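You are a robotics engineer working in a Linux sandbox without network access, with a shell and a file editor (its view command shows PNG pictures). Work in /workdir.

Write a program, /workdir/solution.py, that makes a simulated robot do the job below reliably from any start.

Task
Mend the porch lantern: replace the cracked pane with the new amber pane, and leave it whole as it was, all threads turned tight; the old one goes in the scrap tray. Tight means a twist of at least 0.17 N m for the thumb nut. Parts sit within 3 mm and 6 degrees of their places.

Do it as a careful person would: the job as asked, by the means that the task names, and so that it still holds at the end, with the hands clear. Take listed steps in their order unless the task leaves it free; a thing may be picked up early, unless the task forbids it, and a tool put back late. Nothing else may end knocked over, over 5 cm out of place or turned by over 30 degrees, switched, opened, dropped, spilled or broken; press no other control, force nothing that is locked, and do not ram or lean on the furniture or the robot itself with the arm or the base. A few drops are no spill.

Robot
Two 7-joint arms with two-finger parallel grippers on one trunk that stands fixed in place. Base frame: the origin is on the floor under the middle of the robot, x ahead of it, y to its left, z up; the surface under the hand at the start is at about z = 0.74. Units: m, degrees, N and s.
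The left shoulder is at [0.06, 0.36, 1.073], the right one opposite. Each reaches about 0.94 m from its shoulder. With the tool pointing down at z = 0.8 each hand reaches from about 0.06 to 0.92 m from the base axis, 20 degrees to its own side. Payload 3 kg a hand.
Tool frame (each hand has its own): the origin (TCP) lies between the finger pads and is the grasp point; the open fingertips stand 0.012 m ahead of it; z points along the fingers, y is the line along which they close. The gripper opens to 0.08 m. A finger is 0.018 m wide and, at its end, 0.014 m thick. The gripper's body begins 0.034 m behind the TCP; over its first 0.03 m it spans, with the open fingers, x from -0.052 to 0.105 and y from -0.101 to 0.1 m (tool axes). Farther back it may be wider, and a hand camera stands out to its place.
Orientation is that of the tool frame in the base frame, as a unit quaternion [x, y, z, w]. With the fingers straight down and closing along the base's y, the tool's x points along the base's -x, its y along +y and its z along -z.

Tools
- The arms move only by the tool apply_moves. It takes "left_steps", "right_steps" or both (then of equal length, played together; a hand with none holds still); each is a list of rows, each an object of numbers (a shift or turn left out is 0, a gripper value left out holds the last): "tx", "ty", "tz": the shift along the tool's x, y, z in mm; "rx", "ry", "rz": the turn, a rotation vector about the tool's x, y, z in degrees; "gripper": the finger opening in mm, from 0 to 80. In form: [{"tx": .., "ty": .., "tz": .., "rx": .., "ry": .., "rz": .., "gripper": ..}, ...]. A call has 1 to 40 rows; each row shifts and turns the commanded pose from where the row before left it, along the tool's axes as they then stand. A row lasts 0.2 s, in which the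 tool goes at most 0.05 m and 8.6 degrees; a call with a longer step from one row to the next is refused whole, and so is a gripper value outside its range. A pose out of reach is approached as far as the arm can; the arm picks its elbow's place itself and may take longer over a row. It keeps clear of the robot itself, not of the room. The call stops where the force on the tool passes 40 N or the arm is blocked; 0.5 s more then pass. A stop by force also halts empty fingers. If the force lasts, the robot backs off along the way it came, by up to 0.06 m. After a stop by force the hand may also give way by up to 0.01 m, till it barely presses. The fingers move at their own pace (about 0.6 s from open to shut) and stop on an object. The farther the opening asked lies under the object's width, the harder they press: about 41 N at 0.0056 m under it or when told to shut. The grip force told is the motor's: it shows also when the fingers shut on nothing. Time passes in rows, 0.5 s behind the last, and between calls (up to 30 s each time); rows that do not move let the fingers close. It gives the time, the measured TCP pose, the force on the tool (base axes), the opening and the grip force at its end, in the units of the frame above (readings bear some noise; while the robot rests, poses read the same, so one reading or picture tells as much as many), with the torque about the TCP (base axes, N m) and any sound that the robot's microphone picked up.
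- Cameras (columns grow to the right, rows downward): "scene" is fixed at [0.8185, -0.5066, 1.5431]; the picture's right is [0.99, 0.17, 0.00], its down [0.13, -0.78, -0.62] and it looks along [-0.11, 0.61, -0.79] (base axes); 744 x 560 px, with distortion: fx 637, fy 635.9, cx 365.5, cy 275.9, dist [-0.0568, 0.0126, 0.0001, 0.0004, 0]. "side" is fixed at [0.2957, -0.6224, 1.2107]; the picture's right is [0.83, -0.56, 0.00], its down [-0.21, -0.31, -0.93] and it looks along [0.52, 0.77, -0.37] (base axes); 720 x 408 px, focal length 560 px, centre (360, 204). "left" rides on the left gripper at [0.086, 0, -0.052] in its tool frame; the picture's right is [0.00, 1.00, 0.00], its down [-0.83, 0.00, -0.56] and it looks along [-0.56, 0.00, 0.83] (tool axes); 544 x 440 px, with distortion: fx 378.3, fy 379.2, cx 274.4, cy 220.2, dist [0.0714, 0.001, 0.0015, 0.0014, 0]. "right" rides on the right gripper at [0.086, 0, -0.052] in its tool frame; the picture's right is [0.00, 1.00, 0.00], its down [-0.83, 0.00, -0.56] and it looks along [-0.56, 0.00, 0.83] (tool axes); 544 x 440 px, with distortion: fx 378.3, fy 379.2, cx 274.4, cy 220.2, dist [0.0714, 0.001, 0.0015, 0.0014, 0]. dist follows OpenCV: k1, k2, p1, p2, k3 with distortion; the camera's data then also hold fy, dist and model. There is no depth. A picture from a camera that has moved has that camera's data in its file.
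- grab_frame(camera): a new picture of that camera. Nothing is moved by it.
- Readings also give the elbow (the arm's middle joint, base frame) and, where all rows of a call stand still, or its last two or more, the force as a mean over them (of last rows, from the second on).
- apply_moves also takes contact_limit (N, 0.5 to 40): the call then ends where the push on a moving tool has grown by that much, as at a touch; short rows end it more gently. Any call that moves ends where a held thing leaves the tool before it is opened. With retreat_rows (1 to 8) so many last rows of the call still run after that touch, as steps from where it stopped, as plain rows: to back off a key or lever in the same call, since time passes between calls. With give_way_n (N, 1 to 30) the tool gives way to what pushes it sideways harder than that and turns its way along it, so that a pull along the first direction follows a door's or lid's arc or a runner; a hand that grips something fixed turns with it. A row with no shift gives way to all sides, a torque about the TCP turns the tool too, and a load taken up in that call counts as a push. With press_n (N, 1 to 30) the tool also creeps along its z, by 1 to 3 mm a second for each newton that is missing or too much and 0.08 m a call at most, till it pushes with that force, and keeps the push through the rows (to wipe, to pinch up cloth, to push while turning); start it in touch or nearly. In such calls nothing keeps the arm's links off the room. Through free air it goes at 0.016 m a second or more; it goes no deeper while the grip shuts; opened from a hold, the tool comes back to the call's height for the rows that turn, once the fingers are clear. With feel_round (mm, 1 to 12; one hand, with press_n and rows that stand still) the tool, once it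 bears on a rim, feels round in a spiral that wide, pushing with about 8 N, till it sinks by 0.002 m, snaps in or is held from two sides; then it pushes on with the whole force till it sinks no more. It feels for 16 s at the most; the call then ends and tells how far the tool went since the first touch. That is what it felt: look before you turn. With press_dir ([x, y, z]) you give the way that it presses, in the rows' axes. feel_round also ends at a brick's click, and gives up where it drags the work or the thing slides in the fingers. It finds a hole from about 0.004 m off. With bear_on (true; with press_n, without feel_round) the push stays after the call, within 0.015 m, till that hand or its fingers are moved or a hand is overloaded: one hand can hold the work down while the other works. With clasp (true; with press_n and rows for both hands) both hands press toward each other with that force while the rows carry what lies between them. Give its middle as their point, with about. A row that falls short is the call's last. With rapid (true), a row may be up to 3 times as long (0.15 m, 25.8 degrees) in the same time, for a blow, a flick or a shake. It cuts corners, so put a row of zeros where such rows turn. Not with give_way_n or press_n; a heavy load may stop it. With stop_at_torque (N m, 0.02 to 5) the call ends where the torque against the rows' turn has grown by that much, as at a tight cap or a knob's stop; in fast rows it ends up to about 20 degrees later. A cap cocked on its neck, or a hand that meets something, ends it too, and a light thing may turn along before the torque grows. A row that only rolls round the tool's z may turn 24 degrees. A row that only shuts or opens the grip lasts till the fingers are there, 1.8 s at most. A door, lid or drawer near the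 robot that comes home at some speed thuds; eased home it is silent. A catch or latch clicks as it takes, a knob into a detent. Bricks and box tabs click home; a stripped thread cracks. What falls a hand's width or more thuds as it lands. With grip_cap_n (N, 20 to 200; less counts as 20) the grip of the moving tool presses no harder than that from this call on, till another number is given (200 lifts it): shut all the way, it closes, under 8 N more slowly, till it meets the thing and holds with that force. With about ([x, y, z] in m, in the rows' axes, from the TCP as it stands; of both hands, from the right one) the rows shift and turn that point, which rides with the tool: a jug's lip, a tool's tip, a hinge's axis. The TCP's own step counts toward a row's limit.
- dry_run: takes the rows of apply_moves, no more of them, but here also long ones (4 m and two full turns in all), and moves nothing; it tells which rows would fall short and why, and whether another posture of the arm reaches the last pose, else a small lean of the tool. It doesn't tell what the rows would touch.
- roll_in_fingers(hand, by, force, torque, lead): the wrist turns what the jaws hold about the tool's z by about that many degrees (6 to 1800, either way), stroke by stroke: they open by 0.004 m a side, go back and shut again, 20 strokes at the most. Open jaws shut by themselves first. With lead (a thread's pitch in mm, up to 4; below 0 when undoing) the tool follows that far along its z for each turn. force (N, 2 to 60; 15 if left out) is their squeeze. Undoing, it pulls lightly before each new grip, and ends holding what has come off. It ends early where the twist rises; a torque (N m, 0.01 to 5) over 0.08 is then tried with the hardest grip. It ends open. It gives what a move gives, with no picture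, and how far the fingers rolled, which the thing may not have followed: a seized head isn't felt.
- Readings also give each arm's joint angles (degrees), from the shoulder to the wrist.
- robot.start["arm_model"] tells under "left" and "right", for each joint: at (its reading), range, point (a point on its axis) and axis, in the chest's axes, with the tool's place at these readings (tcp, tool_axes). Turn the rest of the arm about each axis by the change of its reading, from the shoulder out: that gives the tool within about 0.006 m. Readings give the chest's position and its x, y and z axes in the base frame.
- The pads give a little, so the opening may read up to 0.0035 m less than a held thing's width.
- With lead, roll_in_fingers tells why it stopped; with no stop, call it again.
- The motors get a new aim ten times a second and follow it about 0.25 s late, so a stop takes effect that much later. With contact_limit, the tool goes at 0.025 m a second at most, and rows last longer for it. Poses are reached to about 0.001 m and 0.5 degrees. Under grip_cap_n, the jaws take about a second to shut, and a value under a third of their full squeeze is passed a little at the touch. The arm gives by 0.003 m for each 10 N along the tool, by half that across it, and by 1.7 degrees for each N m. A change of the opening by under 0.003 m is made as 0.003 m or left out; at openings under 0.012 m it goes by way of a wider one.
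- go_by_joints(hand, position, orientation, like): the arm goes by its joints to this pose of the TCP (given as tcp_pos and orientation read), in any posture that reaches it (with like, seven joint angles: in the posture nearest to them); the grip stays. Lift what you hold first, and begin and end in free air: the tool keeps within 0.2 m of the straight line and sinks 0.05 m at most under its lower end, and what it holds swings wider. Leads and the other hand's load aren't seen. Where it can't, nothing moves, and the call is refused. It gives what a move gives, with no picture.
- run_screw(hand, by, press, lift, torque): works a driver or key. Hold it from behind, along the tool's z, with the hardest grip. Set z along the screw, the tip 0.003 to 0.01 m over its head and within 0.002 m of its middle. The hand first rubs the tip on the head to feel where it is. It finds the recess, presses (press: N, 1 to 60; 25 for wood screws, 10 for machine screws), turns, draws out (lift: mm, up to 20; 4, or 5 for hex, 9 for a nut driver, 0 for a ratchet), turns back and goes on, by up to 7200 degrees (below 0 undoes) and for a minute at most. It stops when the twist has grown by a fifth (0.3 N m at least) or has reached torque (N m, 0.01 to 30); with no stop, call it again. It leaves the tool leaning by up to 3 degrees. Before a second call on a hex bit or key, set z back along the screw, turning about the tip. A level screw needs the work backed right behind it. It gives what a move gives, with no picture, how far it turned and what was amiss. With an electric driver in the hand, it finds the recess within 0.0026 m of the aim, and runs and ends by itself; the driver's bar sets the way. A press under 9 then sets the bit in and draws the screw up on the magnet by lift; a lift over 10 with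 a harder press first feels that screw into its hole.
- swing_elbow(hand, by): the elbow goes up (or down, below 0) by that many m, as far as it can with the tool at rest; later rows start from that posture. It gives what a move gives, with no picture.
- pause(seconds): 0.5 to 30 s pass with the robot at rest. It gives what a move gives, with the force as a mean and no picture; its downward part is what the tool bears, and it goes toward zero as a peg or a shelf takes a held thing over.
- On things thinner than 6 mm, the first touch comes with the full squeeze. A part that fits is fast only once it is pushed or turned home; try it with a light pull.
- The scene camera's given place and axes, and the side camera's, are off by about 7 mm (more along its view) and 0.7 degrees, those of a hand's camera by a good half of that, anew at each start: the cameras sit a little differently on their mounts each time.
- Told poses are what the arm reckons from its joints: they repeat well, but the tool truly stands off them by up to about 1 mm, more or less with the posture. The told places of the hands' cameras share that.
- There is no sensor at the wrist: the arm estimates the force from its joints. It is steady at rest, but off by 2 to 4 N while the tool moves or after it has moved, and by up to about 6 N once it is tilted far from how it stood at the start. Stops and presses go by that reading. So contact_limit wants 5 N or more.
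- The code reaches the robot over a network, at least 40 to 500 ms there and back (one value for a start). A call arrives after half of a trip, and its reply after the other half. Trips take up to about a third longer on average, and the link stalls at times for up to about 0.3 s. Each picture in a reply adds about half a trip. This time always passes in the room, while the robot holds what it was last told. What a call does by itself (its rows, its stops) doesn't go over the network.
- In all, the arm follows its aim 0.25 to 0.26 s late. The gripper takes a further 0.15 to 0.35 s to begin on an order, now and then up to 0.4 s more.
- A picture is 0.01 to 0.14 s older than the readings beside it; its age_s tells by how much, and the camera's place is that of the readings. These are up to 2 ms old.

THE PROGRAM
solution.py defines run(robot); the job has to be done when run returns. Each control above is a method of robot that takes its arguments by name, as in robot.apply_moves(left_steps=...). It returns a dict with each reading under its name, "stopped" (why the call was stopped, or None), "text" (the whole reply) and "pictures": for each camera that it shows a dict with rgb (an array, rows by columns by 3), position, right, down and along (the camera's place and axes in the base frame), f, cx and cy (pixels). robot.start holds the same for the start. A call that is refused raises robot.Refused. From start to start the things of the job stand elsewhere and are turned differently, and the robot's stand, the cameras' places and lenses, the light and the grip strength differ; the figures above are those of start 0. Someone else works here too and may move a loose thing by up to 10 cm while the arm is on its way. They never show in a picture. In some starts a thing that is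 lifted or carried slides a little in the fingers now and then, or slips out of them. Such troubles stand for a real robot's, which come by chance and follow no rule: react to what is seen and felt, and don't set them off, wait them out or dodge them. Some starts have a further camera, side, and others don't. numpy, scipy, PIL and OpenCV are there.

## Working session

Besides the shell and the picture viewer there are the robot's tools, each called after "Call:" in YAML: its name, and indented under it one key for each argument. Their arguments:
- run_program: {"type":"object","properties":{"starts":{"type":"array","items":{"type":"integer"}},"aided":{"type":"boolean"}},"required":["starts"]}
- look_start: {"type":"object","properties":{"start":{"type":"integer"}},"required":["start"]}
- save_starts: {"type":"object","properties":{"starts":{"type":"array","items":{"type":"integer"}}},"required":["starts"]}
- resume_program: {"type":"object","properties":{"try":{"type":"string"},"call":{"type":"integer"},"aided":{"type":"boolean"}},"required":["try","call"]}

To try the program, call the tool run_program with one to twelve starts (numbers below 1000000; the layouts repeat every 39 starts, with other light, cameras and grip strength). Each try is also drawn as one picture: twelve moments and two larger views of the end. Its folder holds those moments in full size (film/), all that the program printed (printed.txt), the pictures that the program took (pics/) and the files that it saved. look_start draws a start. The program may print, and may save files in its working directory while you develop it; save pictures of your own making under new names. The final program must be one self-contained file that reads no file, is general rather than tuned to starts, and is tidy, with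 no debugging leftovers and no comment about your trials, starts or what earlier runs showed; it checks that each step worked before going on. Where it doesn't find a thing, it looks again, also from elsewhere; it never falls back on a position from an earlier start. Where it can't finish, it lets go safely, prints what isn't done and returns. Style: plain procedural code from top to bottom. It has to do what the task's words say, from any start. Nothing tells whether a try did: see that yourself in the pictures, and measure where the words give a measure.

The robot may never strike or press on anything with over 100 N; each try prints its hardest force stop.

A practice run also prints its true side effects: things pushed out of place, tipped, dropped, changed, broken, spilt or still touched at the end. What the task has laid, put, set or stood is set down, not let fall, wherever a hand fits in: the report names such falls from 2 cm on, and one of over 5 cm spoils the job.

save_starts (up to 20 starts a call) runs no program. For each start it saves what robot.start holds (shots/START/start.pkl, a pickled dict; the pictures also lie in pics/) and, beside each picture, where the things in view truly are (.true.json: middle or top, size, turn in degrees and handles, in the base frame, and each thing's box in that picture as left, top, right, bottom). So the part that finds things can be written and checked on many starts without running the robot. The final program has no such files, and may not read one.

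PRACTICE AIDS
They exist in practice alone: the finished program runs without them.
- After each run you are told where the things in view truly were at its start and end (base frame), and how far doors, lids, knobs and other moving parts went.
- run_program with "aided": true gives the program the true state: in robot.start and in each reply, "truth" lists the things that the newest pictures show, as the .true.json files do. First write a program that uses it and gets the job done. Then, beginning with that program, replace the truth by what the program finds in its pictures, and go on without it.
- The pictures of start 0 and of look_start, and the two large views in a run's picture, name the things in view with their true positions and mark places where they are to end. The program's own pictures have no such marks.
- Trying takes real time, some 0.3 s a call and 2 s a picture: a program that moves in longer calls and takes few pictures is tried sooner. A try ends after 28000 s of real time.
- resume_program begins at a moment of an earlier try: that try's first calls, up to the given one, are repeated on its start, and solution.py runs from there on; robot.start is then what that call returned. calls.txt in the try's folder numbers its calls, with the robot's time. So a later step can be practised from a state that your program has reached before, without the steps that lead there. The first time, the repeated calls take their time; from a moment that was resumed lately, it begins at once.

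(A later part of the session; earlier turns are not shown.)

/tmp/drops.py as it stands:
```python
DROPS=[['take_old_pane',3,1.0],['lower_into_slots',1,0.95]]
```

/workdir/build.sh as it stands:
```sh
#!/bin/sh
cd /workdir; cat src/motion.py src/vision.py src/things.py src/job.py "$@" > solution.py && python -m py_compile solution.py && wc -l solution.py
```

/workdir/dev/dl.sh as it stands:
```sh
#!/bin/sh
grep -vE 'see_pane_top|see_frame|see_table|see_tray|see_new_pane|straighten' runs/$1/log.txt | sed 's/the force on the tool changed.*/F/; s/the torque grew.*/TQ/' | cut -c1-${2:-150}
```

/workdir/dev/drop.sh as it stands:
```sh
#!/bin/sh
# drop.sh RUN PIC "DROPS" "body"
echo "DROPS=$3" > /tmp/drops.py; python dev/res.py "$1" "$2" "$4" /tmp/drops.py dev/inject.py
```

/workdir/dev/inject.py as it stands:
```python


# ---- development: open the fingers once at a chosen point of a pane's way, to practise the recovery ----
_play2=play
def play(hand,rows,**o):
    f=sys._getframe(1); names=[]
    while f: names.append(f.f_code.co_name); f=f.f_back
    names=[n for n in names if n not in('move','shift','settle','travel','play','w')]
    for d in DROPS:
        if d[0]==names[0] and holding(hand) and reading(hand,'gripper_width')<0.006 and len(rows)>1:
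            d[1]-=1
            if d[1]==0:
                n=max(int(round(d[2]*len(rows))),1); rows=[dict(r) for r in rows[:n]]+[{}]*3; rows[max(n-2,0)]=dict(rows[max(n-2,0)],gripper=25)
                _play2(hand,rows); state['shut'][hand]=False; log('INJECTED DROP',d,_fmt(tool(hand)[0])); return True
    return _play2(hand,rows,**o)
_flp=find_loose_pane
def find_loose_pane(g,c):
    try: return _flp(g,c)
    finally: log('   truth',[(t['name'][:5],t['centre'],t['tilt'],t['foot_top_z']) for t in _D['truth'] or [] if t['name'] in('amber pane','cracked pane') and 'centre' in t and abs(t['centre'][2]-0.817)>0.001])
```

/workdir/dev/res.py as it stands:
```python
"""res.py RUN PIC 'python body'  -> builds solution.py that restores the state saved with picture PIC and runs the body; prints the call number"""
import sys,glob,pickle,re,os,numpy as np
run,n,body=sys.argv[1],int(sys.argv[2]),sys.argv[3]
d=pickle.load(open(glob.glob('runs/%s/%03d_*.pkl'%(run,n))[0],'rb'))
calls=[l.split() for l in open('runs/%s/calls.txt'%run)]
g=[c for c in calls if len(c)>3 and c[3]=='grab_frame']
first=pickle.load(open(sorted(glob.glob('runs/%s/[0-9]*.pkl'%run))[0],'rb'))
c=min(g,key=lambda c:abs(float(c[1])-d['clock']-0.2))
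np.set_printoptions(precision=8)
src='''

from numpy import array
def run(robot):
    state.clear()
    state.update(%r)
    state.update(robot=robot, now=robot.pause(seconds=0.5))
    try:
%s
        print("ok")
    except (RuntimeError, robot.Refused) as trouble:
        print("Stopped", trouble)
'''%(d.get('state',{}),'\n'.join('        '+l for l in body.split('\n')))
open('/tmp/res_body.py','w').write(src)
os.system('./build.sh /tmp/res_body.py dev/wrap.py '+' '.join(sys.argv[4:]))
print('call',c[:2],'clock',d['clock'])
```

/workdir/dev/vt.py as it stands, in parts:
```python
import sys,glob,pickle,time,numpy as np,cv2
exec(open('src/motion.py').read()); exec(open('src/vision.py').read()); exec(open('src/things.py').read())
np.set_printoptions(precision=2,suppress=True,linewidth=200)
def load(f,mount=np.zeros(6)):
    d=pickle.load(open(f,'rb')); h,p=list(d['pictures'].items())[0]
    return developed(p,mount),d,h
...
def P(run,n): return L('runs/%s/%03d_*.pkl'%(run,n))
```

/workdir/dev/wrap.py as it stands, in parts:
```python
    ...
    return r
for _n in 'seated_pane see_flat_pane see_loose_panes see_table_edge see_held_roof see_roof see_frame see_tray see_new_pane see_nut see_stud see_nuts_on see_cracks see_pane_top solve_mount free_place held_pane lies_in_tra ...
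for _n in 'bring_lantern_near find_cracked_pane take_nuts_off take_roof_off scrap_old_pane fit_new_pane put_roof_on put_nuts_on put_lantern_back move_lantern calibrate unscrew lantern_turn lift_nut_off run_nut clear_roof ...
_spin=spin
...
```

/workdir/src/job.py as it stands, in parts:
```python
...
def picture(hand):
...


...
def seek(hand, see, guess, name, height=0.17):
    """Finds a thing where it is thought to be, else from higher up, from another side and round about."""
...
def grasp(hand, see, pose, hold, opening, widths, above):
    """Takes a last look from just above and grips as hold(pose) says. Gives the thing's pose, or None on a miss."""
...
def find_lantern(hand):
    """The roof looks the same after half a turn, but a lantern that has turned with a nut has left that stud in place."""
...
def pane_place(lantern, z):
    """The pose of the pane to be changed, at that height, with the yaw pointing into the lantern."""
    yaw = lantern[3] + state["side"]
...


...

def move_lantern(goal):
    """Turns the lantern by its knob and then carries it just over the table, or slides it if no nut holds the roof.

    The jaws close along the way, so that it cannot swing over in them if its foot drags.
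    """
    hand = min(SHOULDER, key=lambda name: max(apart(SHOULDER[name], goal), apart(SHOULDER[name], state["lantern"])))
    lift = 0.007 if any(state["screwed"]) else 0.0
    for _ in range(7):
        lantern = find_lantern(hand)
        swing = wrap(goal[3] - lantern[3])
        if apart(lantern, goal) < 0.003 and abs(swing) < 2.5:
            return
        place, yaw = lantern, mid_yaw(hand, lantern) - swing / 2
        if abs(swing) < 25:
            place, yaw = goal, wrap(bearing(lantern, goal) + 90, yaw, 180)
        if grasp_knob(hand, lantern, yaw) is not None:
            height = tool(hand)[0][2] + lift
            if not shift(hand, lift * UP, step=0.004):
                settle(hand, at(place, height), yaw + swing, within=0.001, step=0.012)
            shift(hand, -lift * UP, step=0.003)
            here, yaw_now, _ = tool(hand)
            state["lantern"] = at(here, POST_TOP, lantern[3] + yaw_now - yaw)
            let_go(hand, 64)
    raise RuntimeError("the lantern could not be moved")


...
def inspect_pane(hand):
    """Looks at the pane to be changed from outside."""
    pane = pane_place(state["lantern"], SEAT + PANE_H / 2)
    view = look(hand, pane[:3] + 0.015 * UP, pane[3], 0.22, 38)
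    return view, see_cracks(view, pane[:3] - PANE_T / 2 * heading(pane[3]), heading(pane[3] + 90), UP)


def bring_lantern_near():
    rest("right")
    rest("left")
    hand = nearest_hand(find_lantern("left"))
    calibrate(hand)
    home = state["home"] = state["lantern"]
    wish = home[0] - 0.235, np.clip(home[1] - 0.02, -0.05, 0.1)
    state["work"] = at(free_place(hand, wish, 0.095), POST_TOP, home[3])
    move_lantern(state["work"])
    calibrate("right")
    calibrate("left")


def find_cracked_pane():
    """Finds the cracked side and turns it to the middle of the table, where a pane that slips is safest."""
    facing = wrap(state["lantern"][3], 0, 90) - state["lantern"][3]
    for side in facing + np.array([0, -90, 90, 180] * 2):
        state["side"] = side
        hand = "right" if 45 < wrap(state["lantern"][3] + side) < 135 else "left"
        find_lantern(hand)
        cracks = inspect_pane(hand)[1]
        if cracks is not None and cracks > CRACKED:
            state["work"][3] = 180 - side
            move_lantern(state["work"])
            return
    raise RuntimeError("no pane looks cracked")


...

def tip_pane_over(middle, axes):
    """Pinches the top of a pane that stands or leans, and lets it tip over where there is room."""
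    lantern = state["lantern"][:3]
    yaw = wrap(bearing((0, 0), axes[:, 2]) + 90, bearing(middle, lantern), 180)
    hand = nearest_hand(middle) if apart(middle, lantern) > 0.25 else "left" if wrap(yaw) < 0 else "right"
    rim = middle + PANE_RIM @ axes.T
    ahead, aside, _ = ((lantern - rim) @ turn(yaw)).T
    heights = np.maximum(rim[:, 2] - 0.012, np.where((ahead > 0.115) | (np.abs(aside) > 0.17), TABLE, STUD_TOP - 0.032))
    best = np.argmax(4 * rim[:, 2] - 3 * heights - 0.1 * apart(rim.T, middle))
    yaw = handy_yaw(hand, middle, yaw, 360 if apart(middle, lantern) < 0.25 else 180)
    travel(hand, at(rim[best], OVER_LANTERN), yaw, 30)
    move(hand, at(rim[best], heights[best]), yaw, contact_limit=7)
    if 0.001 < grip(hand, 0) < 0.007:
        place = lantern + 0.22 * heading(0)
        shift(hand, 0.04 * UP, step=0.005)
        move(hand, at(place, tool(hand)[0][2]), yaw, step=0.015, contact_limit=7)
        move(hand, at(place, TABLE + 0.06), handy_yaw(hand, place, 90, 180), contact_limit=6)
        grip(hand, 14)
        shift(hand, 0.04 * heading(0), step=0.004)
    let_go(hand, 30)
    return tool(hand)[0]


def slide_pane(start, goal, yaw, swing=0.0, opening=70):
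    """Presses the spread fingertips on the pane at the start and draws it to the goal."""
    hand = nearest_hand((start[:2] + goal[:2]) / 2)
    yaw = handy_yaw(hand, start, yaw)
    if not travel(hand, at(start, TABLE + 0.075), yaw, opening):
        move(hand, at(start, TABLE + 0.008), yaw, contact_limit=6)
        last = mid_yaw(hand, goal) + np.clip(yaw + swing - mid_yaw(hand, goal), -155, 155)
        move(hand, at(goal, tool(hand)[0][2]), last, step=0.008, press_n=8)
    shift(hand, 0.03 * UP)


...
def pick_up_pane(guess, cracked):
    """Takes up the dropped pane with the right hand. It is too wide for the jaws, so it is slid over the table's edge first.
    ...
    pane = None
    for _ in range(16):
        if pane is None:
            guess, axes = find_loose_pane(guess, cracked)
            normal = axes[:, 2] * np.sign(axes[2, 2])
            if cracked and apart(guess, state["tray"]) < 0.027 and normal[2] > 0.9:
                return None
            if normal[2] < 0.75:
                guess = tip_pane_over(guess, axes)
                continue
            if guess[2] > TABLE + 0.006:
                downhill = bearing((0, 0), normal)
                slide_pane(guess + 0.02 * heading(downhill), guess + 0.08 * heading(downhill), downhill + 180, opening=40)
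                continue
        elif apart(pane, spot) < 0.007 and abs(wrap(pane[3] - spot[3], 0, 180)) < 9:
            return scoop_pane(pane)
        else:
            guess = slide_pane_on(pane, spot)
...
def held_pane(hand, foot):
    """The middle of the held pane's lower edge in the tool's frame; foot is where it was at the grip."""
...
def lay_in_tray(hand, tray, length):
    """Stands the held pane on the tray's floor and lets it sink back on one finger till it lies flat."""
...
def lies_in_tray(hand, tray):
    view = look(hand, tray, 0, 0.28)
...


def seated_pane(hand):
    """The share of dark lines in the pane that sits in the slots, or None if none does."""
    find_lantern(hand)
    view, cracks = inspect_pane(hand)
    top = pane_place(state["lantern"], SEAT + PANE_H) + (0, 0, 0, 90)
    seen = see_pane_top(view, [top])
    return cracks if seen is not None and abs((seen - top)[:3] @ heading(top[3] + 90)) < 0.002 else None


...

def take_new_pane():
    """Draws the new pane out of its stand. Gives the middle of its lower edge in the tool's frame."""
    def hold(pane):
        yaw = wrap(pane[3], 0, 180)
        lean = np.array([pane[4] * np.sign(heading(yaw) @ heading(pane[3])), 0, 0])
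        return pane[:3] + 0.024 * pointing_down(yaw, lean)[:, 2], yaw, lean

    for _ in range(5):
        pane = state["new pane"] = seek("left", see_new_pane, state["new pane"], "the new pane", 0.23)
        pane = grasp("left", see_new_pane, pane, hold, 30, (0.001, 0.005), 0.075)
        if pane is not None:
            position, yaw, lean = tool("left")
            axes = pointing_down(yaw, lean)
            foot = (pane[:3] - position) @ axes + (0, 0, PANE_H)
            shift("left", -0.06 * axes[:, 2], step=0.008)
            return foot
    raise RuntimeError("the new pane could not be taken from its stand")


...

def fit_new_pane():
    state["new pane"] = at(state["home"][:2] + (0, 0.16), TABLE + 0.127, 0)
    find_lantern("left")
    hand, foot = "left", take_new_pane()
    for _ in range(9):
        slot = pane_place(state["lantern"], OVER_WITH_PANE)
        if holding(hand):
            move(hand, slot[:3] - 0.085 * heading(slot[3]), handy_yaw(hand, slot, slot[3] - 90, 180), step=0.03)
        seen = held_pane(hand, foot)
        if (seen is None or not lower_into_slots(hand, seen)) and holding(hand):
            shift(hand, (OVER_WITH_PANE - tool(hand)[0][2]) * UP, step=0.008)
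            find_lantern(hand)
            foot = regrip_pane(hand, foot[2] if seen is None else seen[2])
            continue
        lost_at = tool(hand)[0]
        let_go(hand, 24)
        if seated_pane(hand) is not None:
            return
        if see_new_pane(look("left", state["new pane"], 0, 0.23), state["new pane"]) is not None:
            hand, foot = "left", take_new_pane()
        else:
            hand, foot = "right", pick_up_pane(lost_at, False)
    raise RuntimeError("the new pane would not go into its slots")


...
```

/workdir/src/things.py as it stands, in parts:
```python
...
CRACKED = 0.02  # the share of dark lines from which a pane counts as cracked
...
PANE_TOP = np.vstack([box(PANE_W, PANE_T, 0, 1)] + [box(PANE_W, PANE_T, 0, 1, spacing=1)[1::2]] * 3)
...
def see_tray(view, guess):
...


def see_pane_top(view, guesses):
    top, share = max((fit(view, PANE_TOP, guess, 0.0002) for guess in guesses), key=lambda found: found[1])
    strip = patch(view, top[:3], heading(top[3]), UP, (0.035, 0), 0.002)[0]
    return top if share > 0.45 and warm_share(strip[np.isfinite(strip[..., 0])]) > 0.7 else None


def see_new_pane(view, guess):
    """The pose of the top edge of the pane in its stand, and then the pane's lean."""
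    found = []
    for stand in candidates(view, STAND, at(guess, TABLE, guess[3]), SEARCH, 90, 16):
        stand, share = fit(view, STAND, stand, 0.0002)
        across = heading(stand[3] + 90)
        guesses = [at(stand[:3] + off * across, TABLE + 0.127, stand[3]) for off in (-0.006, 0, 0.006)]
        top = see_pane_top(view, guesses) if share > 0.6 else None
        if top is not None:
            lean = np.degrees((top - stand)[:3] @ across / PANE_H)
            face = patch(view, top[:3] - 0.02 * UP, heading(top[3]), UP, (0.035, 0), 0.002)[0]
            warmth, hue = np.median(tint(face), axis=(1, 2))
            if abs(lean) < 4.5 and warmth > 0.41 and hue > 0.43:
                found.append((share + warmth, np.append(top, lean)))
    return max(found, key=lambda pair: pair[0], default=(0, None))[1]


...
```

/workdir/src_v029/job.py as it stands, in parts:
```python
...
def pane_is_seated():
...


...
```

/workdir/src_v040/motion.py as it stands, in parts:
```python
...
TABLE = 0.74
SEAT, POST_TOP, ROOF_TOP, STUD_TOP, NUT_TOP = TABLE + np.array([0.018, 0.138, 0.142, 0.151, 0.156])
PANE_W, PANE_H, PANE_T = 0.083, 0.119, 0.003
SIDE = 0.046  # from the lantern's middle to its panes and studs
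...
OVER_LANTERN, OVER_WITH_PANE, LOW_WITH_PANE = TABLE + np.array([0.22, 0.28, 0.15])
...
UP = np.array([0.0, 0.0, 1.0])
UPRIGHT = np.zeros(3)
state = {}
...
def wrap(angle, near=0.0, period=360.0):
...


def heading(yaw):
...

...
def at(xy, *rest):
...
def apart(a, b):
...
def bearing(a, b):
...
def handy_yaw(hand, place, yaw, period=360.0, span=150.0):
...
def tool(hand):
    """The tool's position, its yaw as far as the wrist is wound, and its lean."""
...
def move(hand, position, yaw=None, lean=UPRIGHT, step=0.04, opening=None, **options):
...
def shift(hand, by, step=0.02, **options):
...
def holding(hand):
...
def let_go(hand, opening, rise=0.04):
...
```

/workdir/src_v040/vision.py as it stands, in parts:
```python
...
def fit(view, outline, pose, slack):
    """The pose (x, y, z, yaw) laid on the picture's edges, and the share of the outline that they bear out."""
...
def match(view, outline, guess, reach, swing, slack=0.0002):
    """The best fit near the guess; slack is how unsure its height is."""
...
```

View /workdir/v/a.png

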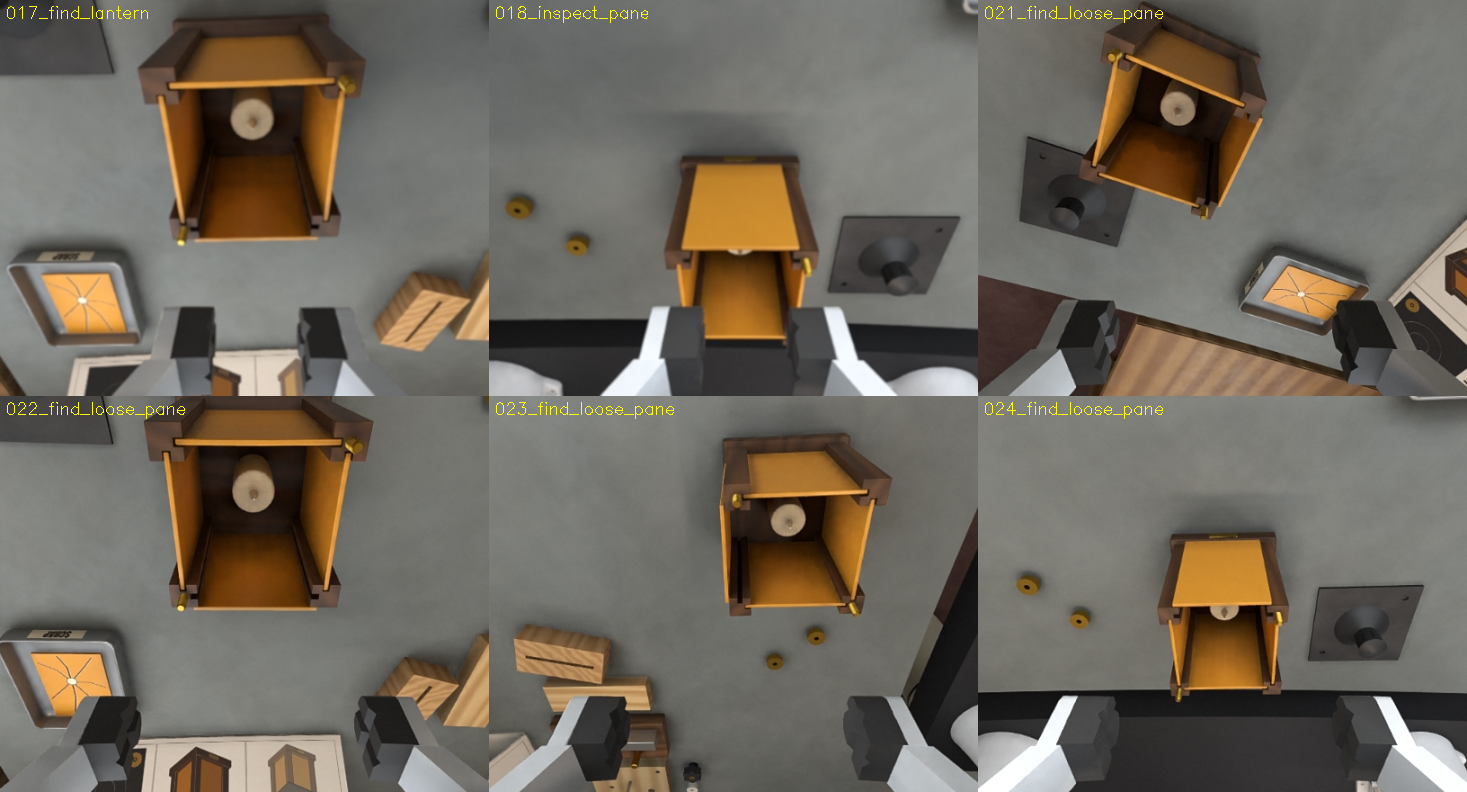

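```bash
cd /workdir && python - <<'E'
p='src/things.py'; s=open(p).read()
def rep(a,b):
    global s
    assert s.count(a)==1,(a,s.count(a)); s=s.replace(a,b)
rep('''def see_pane_top(view, guesses):
    top, share = max((fit(view, PANE_TOP, guess, 0.0002) for guess in guesses), key=lambda found: found[1])
''','''def see_pane_top(view, guesses, slack=0.0002):
    top, share = max((fit(view, PANE_TOP, guess, slack) for guess in guesses), key=lambda found: found[1])
''')
rep('''def see_new_pane(''','''def see_standing_pane(view, guess):
    """The pose of the top edge of a pane that stands or leans near the guess."""
    return see_pane_top(view, [match(view, PANE_TOP, guess, 0.04, 10, 0.009)[0]], 0.005)


def see_new_pane(''')
open(p,'w').write(s)
E
cat > /tmp/a.py <<'E'
exec(open('dev/vt.py').read())
for run,ns in (('044_start23',(2,3,6,7,17,18,21,22,23,24)),('043_start23',(6,7,18,23,24,36,37)),('040_start25',(51,57,72)),('040_start28',(51,57,66))):
  for n in ns:
    v,d,h=P(run,n); st=d['state']; l=st['lantern']; yaw=l[3]+st['side']
    top=at(l[:3]-SIDE*heading(yaw),SEAT+PANE_H,yaw+90)
    t=time.time(); m=match(v,PANE_TOP,top,0.04,10,0.009); s=see_standing_pane(v,top)
    print(run,n,'q%.2f'%m[1],None if s is None else (s-top)*[1000,1000,1000,1],'%.1fs'%(time.time()-t))
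E
python /tmp/a.py
```

```text
044_start23 2 q1.00 [ 10.49  -2.44 -13.65  -0.04] 0.9s
044_start23 3 q1.00 [ -8.85  -2.34 -10.95  -0.05] 0.8s
044_start23 6 q1.00 [  7.63  -2.88 -11.71   0.1 ] 0.6s
044_start23 7 q1.00 [-8.34 -1.8  -9.63  0.05] 0.6s
044_start23 17 q1.00 [ 28.57  -3.34 -20.7   -0.21] 0.5s
044_start23 18 q0.74 [25.1  -1.37 14.88  0.3 ] 0.9s
044_start23 21 q1.00 [ 11.63  -1.93 -11.46  -0.08] 0.5s
044_start23 22 q1.00 [ 21.36   5.88 -17.54  -0.1 ] 0.6s
044_start23 23 q1.00 [ 9.72  1.91 -2.18  0.07] 0.6s
044_start23 24 q0.96 [ 8.66  1.82 -1.85  0.05] 0.9s
043_start23 6 q0.50 None 1.1s
043_start23 7 q0.44 None 1.0s
043_start23 18 q0.28 None 1.0s
043_start23 23 q0.40 None 0.8s
043_start23 24 q0.44 [-21.2  -13.49 -11.24  -1.73] 1.1s
043_start23 36 q1.00 [ 12.01  -3.59 -15.28  -0.25] 0.6s
043_start23 37 q1.00 [-0.74  0.62 -1.84  0.01] 0.6s
040_start25 51 q1.00 [  8.94  -1.86 -10.92  -0.13] 0.5s
040_start25 57 q0.28 None 1.1s
040_start25 72 q1.00 [  7.29  -1.93 -10.31   0.08] 0.6s
040_start28 51 q1.00 [  8.08  -2.44 -10.82   0.43] 0.8s
040_start28 57 q0.40 None 0.7s
040_start28 66 q1.00 [ 6.64 -0.88 -8.83  0.14] 0.5s
```

```bash
cd /workdir && python - <<'E'
p='src/things.py'; s=open(p).read()
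def rep(a,b):
    global s
    assert s.count(a)==1,(a,s.count(a)); s=s.replace(a,b)
rep('''def see_pane_top(view, guesses, slack=0.0002):
    top, share = max((fit(view, PANE_TOP, guess, slack) for''','''def see_pane_top(view, guesses):
    top, share = max((fit(view, PANE_TOP, guess, 0.0002) for''')
rep(s[s.index('def see_standing_pane'):s.index('def see_new_pane(')],'')
open(p,'w').write(s)
p='src/job.py'; s=open(p).read()
rep(s[s.index('def seated_pane'):s.index('def take_new_pane')],'''def fetch_pane(lost_at, cracked):
    """Draws the pane out of the lantern's opening with the right hand, or else picks it up where it has dropped.

    Gives the middle of its lower edge in the tool's frame.
    """
    def hold(lantern):
        pane = pane_place(lantern, SEAT + PANE_H - 0.018)
        return pane[:3], handy_yaw("right", pane, pane[3] + 90, 180), UPRIGHT

    for opening in (36, 70, 70):
        if inspect_pane("right")[1] is None:
            break
        if grasp("right", see_frame, state["lantern"], hold, opening, (0.001, 0.005), 0.1) is not None:
            shift("right", (OVER_WITH_PANE - tool("right")[0][2]) * UP, step=0.008)
            return np.array([0, 0, PANE_H - 0.018])
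    return pick_up_pane(lost_at, cracked)


def scrap_old_pane():
    hand, lost_at = "right", state["lantern"]
    tray = state["tray"] = seek(hand, see_tray, at(state["home"][:2] + (0.02, -0.22), TABLE, 0), "the scrap tray")
    if not looks_cracked(hand):
        raise RuntimeError("the cracked pane is not where it was")
    for _ in range(7):
        foot = fetch_pane(lost_at, True)
        if foot is None:
            return
        for before in (0.14, 0.0):
            if holding(hand):
                over = at(tray[:3] - before * heading(wrap(tray[3], 0, 180)), LOW_WITH_PANE)
                move(hand, over, handy_yaw(hand, tray, tray[3] + 90, 180), step=0.03)
        if holding(hand):
            seen = see_tray(picture(hand), tray)
            tray = state["tray"] = seek(hand, see_tray, tray, "the scrap tray") if seen is None else seen
            seen = held_pane(hand, foot)
            lay_in_tray(hand, tray, foot[2] + 0.01 if seen is None else seen[2])
        lost_at = tool(hand)[0]
        let_go(hand, 70)
        if lies_in_tray(hand, tray):
            return
    raise RuntimeError("the cracked pane is not in the tray")


''')
rep('''    """Looks at the pane to be changed from outside."""
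    pane = pane_place(state["lantern"], SEAT + PANE_H / 2)
''','''    """A picture from outside of the pane to be changed, and its share of dark lines, or None if it is gone."""
    pane = pane_place(find_lantern(hand), SEAT + PANE_H / 2)
''')
rep('''def bring_lantern_near():''','''def looks_cracked(hand):
    cracks = inspect_pane(hand)[1]
    return cracks is not None and cracks > CRACKED


def bring_lantern_near():''')
rep('''        hand = "right" if 45 < wrap(state["lantern"][3] + side) < 135 else "left"
        find_lantern(hand)
        cracks = inspect_pane(hand)[1]
        if cracks is not None and cracks > CRACKED:
''','''        if looks_cracked("right" if 45 < wrap(state["lantern"][3] + side) < 135 else "left"):
''')
rep('''def fit_new_pane():''','''def pane_is_seated(hand):
    view, cracks = inspect_pane(hand)
    top = pane_place(state["lantern"], SEAT + PANE_H) + (0, 0, 0, 90)
    seen = see_pane_top(view, [top])
    return cracks is not None and seen is not None and abs((seen - top)[:3] @ heading(top[3] + 90)) < 0.002


def fit_new_pane():''')
rep('''        if seated_pane(hand) is not None:
''','''        if pane_is_seated(hand):
''')
rep('''"right", pick_up_pane(lost_at, False)''','''"right", fetch_pane(lost_at, False)''')
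open(p,'w').write(s)
E
sed -i 's/seated_pane see_flat/pane_is_seated see_flat/; s/tip_pane_over take_old_pane/tip_pane_over fetch_pane/' dev/wrap.py
dev/drop.sh 040_start23 52 "[['fetch_pane',1,1.0],['lower_into_slots',1,0.95]]" "scrap_old_pane()
fit_new_pane()"
```

```text
1602 solution.py
call ['283', '582.6'] clock 582.4
```

Call:
resume_program:
  try: "040_start23"
  call: 283
  aided: true

```text
start 23: the program ran to its end; ended at 864 s after 172 calls; force stops 0; side effects: lantern frame was pushed out of place; picture: runs/045_start23/film.png
truly, at the start (base frame, m): amber pane middle [0.725, 0.192, 0.807], turned -15.0 degrees; amber pane middle [0.678, -0.051, 0.817], turned 0.0 degrees; amber pane middle [0.724, -0.005, 0.817], turned 90.0 degrees; amber pane middle [0.678, 0.041, 0.817], turned -180.0 degrees; lantern roof middle [0.678, -0.005, 0.905], turned -90.0 degrees; thumb nut middle [0.632, 0.041, 0.889], turned -90.0 degrees; thumb nut middle [0.724, -0.051, 0.889], turned -90.0 degrees; cracked pane middle [0.632, -0.005, 0.817], turned -90.0 degrees; scrap tray top [0.708, -0.24, 0.744], turned -90.0 degrees; pane stand middle [0.726, 0.195, 0.755], turned -15.0 degrees; pine blank middle [0.698, 0.283, 0.749], turned 0.0 degrees; aluminum fence middle [0.698, 0.367, 0.766], turned 0.0 degrees; lantern frame middle [0.678, -0.005, 0.815], turned -90.0 degrees; stop peg middle [0.658, 0.418, 0.767], turned -90.0 degrees; peg holder middle [0.698, 0.39, 0.75], turned -90.0 degrees; scrap tray middle [0.708, -0.24, 0.752], turned -90.0 degrees
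truly, at the end (base frame, m): amber pane middle [0.467, -0.028, 0.817], turned -80.0 degrees; amber pane middle [0.414, 0.01, 0.817], turned -170.0 degrees; amber pane middle [0.376, -0.044, 0.817], turned -80.0 degrees; amber pane middle [0.43, -0.081, 0.817], turned 10.0 degrees; lantern roof middle [0.362, -0.209, 0.767], turned 92.0 degrees; thumb nut middle [0.432, 0.216, 0.747], turned -159.0 degrees; thumb nut middle [0.378, 0.168, 0.747], turned -159.0 degrees; cracked pane middle [0.725, -0.241, 0.745], turned 90.0 degrees; scrap tray top [0.708, -0.24, 0.744], turned -90.0 degrees; lantern frame middle [0.422, -0.036, 0.815], turned 100.0 degrees; pane stand middle [0.726, 0.195, 0.755], turned -15.0 degrees; scrap tray middle [0.708, -0.24, 0.752], turned -90.0 degrees; star knob middle [0.57, 0.495, 0.752], turned 90.0 degrees; pine blank middle [0.698, 0.283, 0.749], turned 0.0 degrees; lantern leaflet middle [0.932, -0.077, 0.873], turned -86.0 degrees
ok
clock 863.3 pics 32 cpu 16
```

```bash
cd /workdir && dev/dl.sh 045_start23 150 | grep -vE 'see_loose|see_flat|slide_pane|w0.0696|w0.02[34]' | head -70
```

```text
> scrap_old_pane t584
 see_cracks #3 0.1318
 > fetch_pane t594 [0.4405 -0.0217 0.8780 -178.7] True
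  see_cracks #5 0.1317
  grasp ok t617 [0.4861 -0.0212 0.8592] w0.0024
INJECTED DROP ['fetch_pane', 0, 1.0] [0.4864 -0.0215 1.0215]
 fetch_pane #6 [0.0000 0.0000 0.1010]
 lies_in_tray #7 False
 > fetch_pane t629 [0.4864 -0.0215 1.0215] True
  see_cracks #9 0.1253
  grasp ok t647 [0.4857 -0.0209 0.8593] w0.0024
 fetch_pane #10 [0.0000 0.0000 0.1010]
 held_pane #12 [-0.0010 0.0019 0.1010]
 > lay_in_tray t656 right [0.7066 -0.2405 0.7402 0.0396] 0.101
  ! t662 r [0.7481 -0.2411 0.8422] y90 w0.0024 F
 lies_in_tray #13 True
> fit_new_pane t682
 > take_new_pane t692
  grasp ok t715 [0.7246 0.1914 0.8428] w0.0024
 take_new_pane #17 [0.0003 -0.0004 0.0947]
 held_pane #18 [-0.0008 -0.0005 0.0947]
 > lower_into_slots t720 left [-0.0008 -0.0005 0.0947]
INJECTED DROP ['lower_into_slots', 0, 0.95] [0.4874 -0.0200 1.0148]
 lower_into_slots #18 False
  see_cracks #20 0
 pane_is_seated #20 False
 > fetch_pane t742 [0.4874 -0.0200 1.0148] False
  see_cracks #23 0
  grasp ok t767 [0.4851 -0.0213 0.8584] w0.0024
 fetch_pane #24 [0.0000 0.0000 0.1010]
 held_pane #25 [-0.0085 0.0014 0.1010]
 > lower_into_slots t774 right [-0.0085 0.0014 0.1010]
 lower_into_slots #26 False
 > regrip_pane t787 right 0.101
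  ! t800 r [0.6394 -0.0337 0.8404] y90 w0.0024 F
 regrip_pane #27 [nan 0.0000 0.0947]
 held_pane #28 [-0.0080 0.0013 0.0947]
 > lower_into_slots t808 right [-0.0080 0.0013 0.0947]
 lower_into_slots #30 True
  see_cracks #32 0
 pane_is_seated #32 True
```

```bash
cd /workdir && tail -22 runs/019_start18/log.txt | cut -c1-150; tail -3 runs/019_start18/calls.txt | cut -c1-120; grep -E 'solve_mount|free_place|> move_lantern' runs/019_start18/log.txt | cut -c1-150; grep see_tray runs/019_start18/log.txt | tail -1; python - <<'E'
import pickle,glob
M={}
for f in sorted(glob.glob('runs/019_start18/*.pkl')):
    d=pickle.load(open(f,'rb')); h=list(d['pictures'])[0]; M[h]=d.get('mount')
print(M); print([(t['name'],t['centre'],t['yaw'],t['tilt']) for t in d['truth'] if 'centre' in t])
E
```

```text
   see_pane_top #57 [0.7729 0.2789 0.8670 -29.0]
   see_pane_top #57 [0.7720 0.2795 0.8670 -29.0]
   see_pane_top #57 [0.7802 0.2750 0.8670 -28.9]
   see_pane_top #57 [0.7869 0.2712 0.8670 -28.9]
   see_pane_top #57 [0.7581 0.2872 0.8670 -29.1]
   see_pane_top #57 [0.7957 0.2664 0.8670 -28.9]
   see_pane_top #57 [0.7506 0.2914 0.8670 -29.1]
   see_pane_top #57 [0.7490 0.2922 0.8670 -29.2]
   see_pane_top #57 [0.7361 0.2995 0.8670 -29.2]
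  see_new_pane #57 [0.7729 0.2789 0.8670 -29.0 -3.3] T:pane d[-2.1, -3.1] z0.807 y-29 t3
  grasp ok t602 [0.7737 0.2805 0.8426] w0.0025
 take_new_pane #57 [0.0001 -0.0004 0.0945]
 held_pane #58 [-0.0016 -0.0005 0.0945]
 > lower_into_slots t611 [-0.0016 -0.0005 0.0945]
  ! t612 l [0.4063 0.0671 1.0174] y-89 w0.0 the held thing left the tool; the commanded pose is 
 lower_into_slots #58 False
 see_frame #59 [0.4564 0.0674 0.8780 1.1171] q0.78 T:frame d[-0.6, 0.4] z0.815 y-89 t0
 see_cracks #60 None
 see_pane_top #60 None
> withdraw t621
 straighten l 3.0s [ 16 -25  32 152  17  50  36] [ 46 -25   2 149   1  56  48] [-0.  1. 41.] 
 straighten r 3.6s [ 27 -22 -51 125 -18  70 -15] [-29 -13   0 126   0  67 -30] [-0. -0.  0.] 
322 628.1 s apply_moves
323 630.8 s go_by_joints
324 631.6 s apply_moves
  solve_mount #9 ([-0.0055 -0.0025 0.0089 -0.0597 0.1693 -0.1405],[0.6775 0.0958 0.8780 -0.0473])
 free_place #10 [0.4575 0.0658]
 > move_lantern t53 [0.4575 0.0658 0.8780 -0.0473]
  solve_mount #20 ([0.0018 0.0092 -0.0031 -0.0885 0.1878 0.1353],[0.4570 0.0666 0.8780 -0.3926])
  solve_mount #27 ([-0.0057 -0.0029 0.0086 -0.1265 0.2177 0.0216],[0.4580 0.0674 0.8780 -0.4857])
 free_place #31 [0.4475 0.3058]
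 free_place #37 [0.5075 0.2638]
 free_place #44 [0.4475 -0.1642]
 see_tray #51 [0.7067 -0.1408 0.7399 -0.0048] q0.79 T:tray d[-1.3, -0.8] z0.752 y-90 t0
{'left': array([-0.00569291, -0.00286164,  0.00863966, -0.12654565,  0.21774933,
        0.021601  ]), 'right': array([ 0.00180289,  0.00922366, -0.00305191, -0.08847349,  0.18781817,
        0.13533912])}
[('amber pane', [0.402, 0.15, 0.781], -26.0, 90), ('amber pane', [0.458, 0.021, 0.817], 1.0, 0), ('amber pane', [0.503, 0.068, 0.817], 91.0, 0), ('amber pane', [0.456, 0.113, 0.817], -179.0, 0), ('lantern roof', [0.45, -0.164, 0.767], -89.0, 0), ('thumb nut', [0.447, 0.306, 0.747], -22.0, 0), ('thumb nut', [0.508, 0.265, 0.747], -7.0, 0), ('cracked pane', [0.725, -0.14, 0.745], -90.0, 90), ('lantern frame', [0.457, 0.067, 0.815], -89.0, 0)]
```

```bash
cd /workdir && dev/drop.sh 019_start18 60 "[]" "state.update(mounts={'left': array([-0.00569291, -0.00286164,  0.00863966, -0.12654565,  0.21774933,0.021601]), 'right': array([ 0.00180289,  0.00922366, -0.00305191, -0.08847349,  0.18781817,0.13533912])}, shut={'left':False,'right':False}, working=None, lantern=array([0.457,0.067,POST_TOP,1.0]), roofed=False, screwed=[False,False], parked=[], home=array([0.6775,0.0958,POST_TOP,0]), work=array([0.4575,0.0658,POST_TOP,0]), side=0, tray=array([0.7067,-0.1408,0.74,0]))
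globals()['take_new_pane']=lambda: np.array([0,0,0.095])
travel('left',array([0.406,0.067,1.02]),0.0)
fit_new_pane()"
```

```text
1602 solution.py
call ['318', '621.0'] clock 620.9
```

Call:
resume_program:
  try: "019_start18"
  call: 324
  aided: true

```text
start 18: the program ran to its end; ended at 1011 s after 189 calls; force stops 0; side effects: lantern frame was pushed out of place; picture: runs/046_start18/film.png
truly, at the start (base frame, m): amber pane middle [0.775, 0.282, 0.807], turned -29.0 degrees; amber pane middle [0.678, 0.049, 0.817], turned 0.0 degrees; amber pane middle [0.678, 0.141, 0.817], turned -180.0 degrees; lantern roof middle [0.678, 0.095, 0.905], turned -90.0 degrees; thumb nut middle [0.632, 0.141, 0.889], turned -90.0 degrees; thumb nut middle [0.724, 0.049, 0.889], turned -90.0 degrees; cracked pane middle [0.632, 0.095, 0.817], turned -90.0 degrees; scrap tray top [0.708, -0.14, 0.744], turned -90.0 degrees; scrap tray middle [0.708, -0.14, 0.752], turned -90.0 degrees; lantern frame middle [0.678, 0.095, 0.815], turned -90.0 degrees; lantern leaflet middle [0.924, -0.072, 0.873], turned -92.0 degrees
truly, at the end (base frame, m): amber pane middle [0.402, 0.15, 0.781], turned -26.0 degrees; amber pane middle [0.458, 0.021, 0.817], turned 1.0 degrees; amber pane middle [0.503, 0.068, 0.817], turned 91.0 degrees; amber pane middle [0.456, 0.113, 0.817], turned -179.0 degrees; lantern roof middle [0.45, -0.164, 0.767], turned -89.0 degrees; thumb nut middle [0.447, 0.306, 0.747], turned -22.0 degrees; thumb nut middle [0.508, 0.265, 0.747], turned -7.0 degrees; cracked pane middle [0.725, -0.14, 0.745], turned -90.0 degrees; scrap tray top [0.708, -0.14, 0.744], turned -90.0 degrees; lantern frame middle [0.457,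 0.067, 0.815], turned -89.0 degrees; pine blank middle [0.698, 0.383, 0.749], turned 0.0 degrees; pane stand middle [0.777, 0.284, 0.755], turned -29.0 degrees; scrap tray middle [0.708, -0.14, 0.752], turned -90.0 degrees; bit organizer leaflet middle [0.447, -0.015, 0.533], turned -90.0 degrees; aluminum fence middle [0.698, 0.467, 0.766], turned 0.0 degrees
Stopped the dropped pane could not be picked up
clock 1010.9 pics 39 cpu 51
```

```bash
cd /workdir && dev/dl.sh 046_start18 170 | grep -vE 'w0.0696' | head -70
```

```text
> fit_new_pane t640
 held_pane #1 None
  see_cracks #3 None
 pane_is_seated #3 False
 > fetch_pane t654 [0.4519 0.0675 0.9960] False
  see_cracks #6 None
  > pick_up_pane t670 [0.4519 0.0675 0.9960] False
   > find_loose_pane t674 [0.4519 0.0675 0.9960] False
    see_loose_panes #8 ([0.4038 0.1525 0.7819 25.6 102.5 -19.4],[0.7266 -0.1408 0.7454 -126.2 -129.4 -4.7])
    see_loose_panes #9 ([0.4016 0.1503 0.7804 -17.0 -73.8 -22.1])
    see_cracks #9 0
   find_loose_pane #9 ([0.4016 0.1503 0.7804],[0.2300 0.4379 -0.8691 -0.1121 0.8990 0.4233 0.9667 0.0000 0.2559])
   truth [('amber', [0.402, 0.15, 0.781], 90, [0.74, 0.821]), ('crack', [0.725, -0.14, 0.745], 90, [0.744, 0.747])]
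   > tip_pane_over t688 [0.4016 0.1503 0.7804] [0.2300 0.4379 -0.8691 -0.1121 0.8990 0.4233 0.9667 0.0000 0.2559]
   tip_pane_over #9 [0.4114 0.1453 0.8990]
   > find_loose_pane t704 [0.4114 0.1453 0.8990] False
    see_loose_panes #10 ([0.4017 0.1501 0.7819 -152.5 35.7 -116.6])
    see_loose_panes #11 ([0.4016 0.1503 0.7806 127.8 -29.8 98.4])
    see_cracks #11 0
   find_loose_pane #11 ([0.4016 0.1503 0.7806],[0.2292 -0.4420 0.8672 -0.1130 -0.8970 -0.4273 0.9668 -0.0000 -0.2555])
   truth [('amber', [0.402, 0.15, 0.781], 90, [0.74, 0.821]), ('crack', [0.725, -0.14, 0.745], 90, [0.744, 0.747])]
   > tip_pane_over t712 [0.4016 0.1503 0.7806] [0.2292 -0.4420 0.8672 -0.1130 -0.8970 -0.4273 0.9668 -0.0000 -0.2555]
   tip_pane_over #11 [0.4109 0.1465 0.8994]
   > find_loose_pane t726 [0.4109 0.1465 0.8994] False
    see_loose_panes #12 ([0.4018 0.1505 0.7819 -152.4 35.9 -116.6])
    see_loose_panes #13 ([0.4019 0.1504 0.7803 -152.5 35.2 -117.6])
    see_cracks #13 0
   find_loose_pane #13 ([0.4019 0.1504 0.7803],[0.2282 -0.4379 0.8696 -0.1112 -0.8990 -0.4236 0.9673 -0.0000 -0.2538])
   truth [('amber', [0.402, 0.15, 0.781], 90, [0.74, 0.821]), ('crack', [0.725, -0.14, 0.745], 90, [0.744, 0.747])]
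   > tip_pane_over t732 [0.4019 0.1504 0.7803] [0.2282 -0.4379 0.8696 -0.1112 -0.8990 -0.4236 0.9673 -0.0000 -0.2538]
   tip_pane_over #13 [0.4114 0.1466 0.8983]
   > find_loose_pane t746 [0.4114 0.1466 0.8983] False
    see_loose_panes #14 ([0.4016 0.1503 0.7817 -152.7 35.7 -116.5])
    see_loose_panes #15 ([0.4018 0.1500 0.7804 -17.0 -73.9 -22.1])
    see_cracks #15 0
   find_loose_pane #15 ([0.4018 0.1500 0.7804],[0.2288 0.4377 -0.8695 -0.1114 0.8991 0.4233 0.9671 -0.0000 0.2545])
   truth [('amber', [0.402, 0.15, 0.781], 90, [0.74, 0.821]), ('crack', [0.725, -0.14, 0.745], 90, [0.744, 0.747])]
   > tip_pane_over t753 [0.4018 0.1500 0.7804] [0.2288 0.4377 -0.8695 -0.1114 0.8991 0.4233 0.9671 -0.0000 0.2545]
   tip_pane_over #15 [0.4117 0.1449 0.8987]
   > find_loose_pane t766 [0.4117 0.1449 0.8987] False
    see_loose_panes #16 ([0.4018 0.1505 0.7817 24.2 103.2 -17.8])
    see_loose_panes #17 ([0.4018 0.1503 0.7807 -96.4 22.4 125.0])
    see_cracks #17 0
   find_loose_pane #17 ([0.4018 0.1503 0.7807],[-0.2283 -0.4404 -0.8683 0.1120 -0.8978 0.4260 -0.9671 -0.0000 0.2542])
   truth [('amber', [0.402, 0.15, 0.781], 90, [0.74, 0.821]), ('crack', [0.725, -0.14, 0.745], 90, [0.744, 0.747])]
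   > tip_pane_over t773 [0.4018 0.1503 0.7807] [-0.2283 -0.4404 -0.8683 0.1120 -0.8978 0.4260 -0.9671 -0.0000 0.2542]
   tip_pane_over #17 [0.4111 0.1459 0.8994]
   > find_loose_pane t787 [0.4111 0.1459 0.8994] False
    see_loose_panes #18 ([0.4016 0.1501 0.7813 120.4 -27.7 -158.1])
    see_loose_panes #19 ([0.4017 0.1504 0.7802 23.7 102.7 -18.3])
    see_cracks #19 0
   find_loose_pane #19 ([0.4017 0.1504 0.7802],[-0.2285 0.4377 0.8696 0.1112 0.8991 -0.4233 -0.9672 0.0000 -0.2541])
   truth [('amber', [0.402, 0.15, 0.781], 90, [0.74, 0.821]), ('crack', [0.725, -0.14, 0.745], 90, [0.744, 0.747])]
   > tip_pane_over t794 [0.4017 0.1504 0.7802] [-0.2285 0.4377 0.8696 0.1112 0.8991 -0.4233 -0.9672 0.0000 -0.2541]
   tip_pane_over #19 [0.4117 0.1455 0.8980]
   > find_loose_pane t807 [0.4117 0.1455 0.8980] False
    see_loose_panes #20 ([0.4017 0.1501 0.7812 -153.1 35.5 -116.6])
    see_loose_panes #21 ([0.4015 0.1501 0.7806 -96.4 22.3 125.0])
    see_cracks #21 0
   find_loose_pane #21 ([0.4015 0.1501 0.7806],[-0.2288 -0.4389 -0.8689 0.1118 -0.8985 0.4244 -0.9670 -0.0000 0.2547])
   truth [('amber', [0.402, 0.15, 0.781], 90, [0.74, 0.821]), ('crack', [0.725, -0.14, 0.745], 90, [0.744, 0.747])]
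   > tip_pane_over t814 [0.4015 0.1501 0.7806] [-0.2288 -0.4389 -0.8689 0.1118 -0.8985 0.4244 -0.9670 -0.0000 0.2547]
   tip_pane_over #21 [0.4104 0.1456 0.8987]
   > find_loose_pane t828 [0.4104 0.1456 0.8987] False
    see_loose_panes #22 ([0.4018 0.1504 0.7816 -16.7 -73.3 -22.4])
    see_loose_panes #23 ([0.4018 0.1504 0.7807 -152.6 35.4 -117.5])
    see_cracks #23 0
   find_loose_pane #23 ([0.4018 0.1504 0.7807],[0.2301 -0.4396 0.8682 -0.1126 -0.8982 -0.4249 0.9666 -0.0000 -0.2561])
   truth [('amber', [0.402, 0.15, 0.781], 90, [0.74, 0.821]), ('crack', [0.725, -0.14, 0.745], 90, [0.744, 0.747])]
   > tip_pane_over t835 [0.4018 0.1504 0.7807] [0.2301 -0.4396 0.8682 -0.1126 -0.8982 -0.4249 0.9666 -0.0000 -0.2561]
```

```bash
cd /workdir && python - <<'E'
p='src/job.py'; s=open(p).read()
def rep(a,b):
    global s
    assert s.count(a)==1,(a,s.count(a)); s=s.replace(a,b)
rep(s[s.index('def tip_pane_over'):s.index('def slide_pane(')],'''def draw_lantern_from(pane):
    """Draws the open lantern, by one of its walls, away from the pane that leans on it."""
    lantern = find_lantern("right")
    if apart(pane, lantern) > 0.16:
        raise RuntimeError("the dropped pane stands where it cannot be laid flat")
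    away = wrap(lantern[3], bearing(pane, lantern), 90)
    quarter = wrap(away - lantern[3] - state["side"])
    if grasp_wall(quarter if abs(quarter) > 135 else quarter + 180, 24):
        before = tool("right")[0]
        shift("right", 0.085 * heading(away), step=0.006)
        state["lantern"] = lantern + at(tool("right")[0] - before, 0, 0)
        let_go("right", 24)


''')
rep('''                guess = tip_pane_over(guess, axes)
''','''                draw_lantern_from(guess)
''')
rep('''def move_lantern(goal):''','''def grasp_wall(quarter, opening):
    """Pinches the top of a pane of the open lantern with the right hand: the one to be changed, or so many degrees on."""
    def hold(lantern):
        pane = pane_place(lantern + (0, 0, 0, quarter), SEAT + PANE_H - 0.018)
        return pane[:3], handy_yaw("right", pane, pane[3] + 90, 180), UPRIGHT

    return grasp("right", see_frame, state["lantern"], hold, opening, (0.001, 0.005), 0.1) is not None


def move_lantern(goal):''')
rep('''    def hold(lantern):
        pane = pane_place(lantern, SEAT + PANE_H - 0.018)
        return pane[:3], handy_yaw("right", pane, pane[3] + 90, 180), UPRIGHT

    for opening in (36''','''    for opening in (36''')
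rep('''if grasp("right", see_frame, state["lantern"], hold, opening, (0.001, 0.005), 0.1) is not None:''','''if grasp_wall(0, opening):''')
open(p,'w').write(s)
E
sed -i 's/tip_pane_over fetch_pane/draw_lantern_from fetch_pane/' dev/wrap.py
dev/drop.sh 019_start18 60 "[]" "state.update(mounts={'left': array([-0.00569291, -0.00286164,  0.00863966, -0.12654565,  0.21774933,0.021601]), 'right': array([ 0.00180289,  0.00922366, -0.00305191, -0.08847349,  0.18781817,0.13533912])}, shut={'left':False,'right':False}, working=None, lantern=array([0.457,0.067,POST_TOP,1.0]), roofed=False, screwed=[False,False], parked=[array([0.447,0.306]),array([0.508,0.265])], nut=array([0.508,0.265]), roof=array([0.45,-0.164,TABLE,1.0]), home=array([0.6775,0.0958,POST_TOP,0]), work=array([0.4575,0.0658,POST_TOP,0]), side=0, tray=array([0.7067,-0.1408,0.74,0]))
globals()['take_new_pane']=lambda: np.array([0,0,0.095])
travel('left',array([0.406,0.067,1.02]),0.0)
fit_new_pane()
put_roof_on()
keep_lantern_near('left')"
```

```text
1600 solution.py
call ['318', '621.0'] clock 620.9
```

Call:
resume_program:
  try: "019_start18"
  call: 324
  aided: true

```text
start 18: the program ran to its end; ended at 1014 s after 196 calls; force stops 0; side effects: lantern frame tipped; scrap tray was pushed out of place; lantern frame was pushed out of place; lantern frame is still touched; lantern pane0 is still touched; picture: runs/047_start18/film.png
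truly, at the start (base frame, m): amber pane middle [0.775, 0.282, 0.807], turned -29.0 degrees; amber pane middle [0.678, 0.049, 0.817], turned 0.0 degrees; amber pane middle [0.678, 0.141, 0.817], turned -180.0 degrees; lantern roof middle [0.678, 0.095, 0.905], turned -90.0 degrees; thumb nut middle [0.632, 0.141, 0.889], turned -90.0 degrees; thumb nut middle [0.724, 0.049, 0.889], turned -90.0 degrees; cracked pane middle [0.632, 0.095, 0.817], turned -90.0 degrees; scrap tray top [0.708, -0.14, 0.744], turned -90.0 degrees; scrap tray middle [0.708, -0.14, 0.752], turned -90.0 degrees; lantern frame middle [0.678, 0.095, 0.815], turned -90.0 degrees; lantern leaflet middle [0.924, -0.072, 0.873], turned -92.0 degrees
truly, at the end (base frame, m): amber pane middle [0.242, 0.067, 1.151], turned 129.0 degrees; amber pane middle [0.18, -0.059, 0.801], turned 0.0 degrees; amber pane middle [0.216, -0.013, 0.83], turned 90.0 degrees; amber pane middle [0.18, 0.033, 0.801], turned 179.0 degrees; lantern roof middle [0.36, -0.157, 0.767], turned -114.0 degrees; thumb nut middle [0.447, 0.306, 0.747], turned -22.0 degrees; thumb nut middle [0.508, 0.265, 0.747], turned -7.0 degrees; cracked pane middle [0.732, -0.188, 0.745], turned -66.0 degrees; scrap tray top [0.716, -0.195, 0.744], turned -65.0 degrees; star knob middle [0.57, 0.595, 0.752], turned 90.0 degrees; lantern frame middle [0.182, -0.013, 0.8], turned -90.0 degrees; stop peg middle [0.658, 0.518, 0.767], turned -90.0 degrees
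Stopped the lantern is not to be seen
clock 1013.7 pics 40 cpu 27
```

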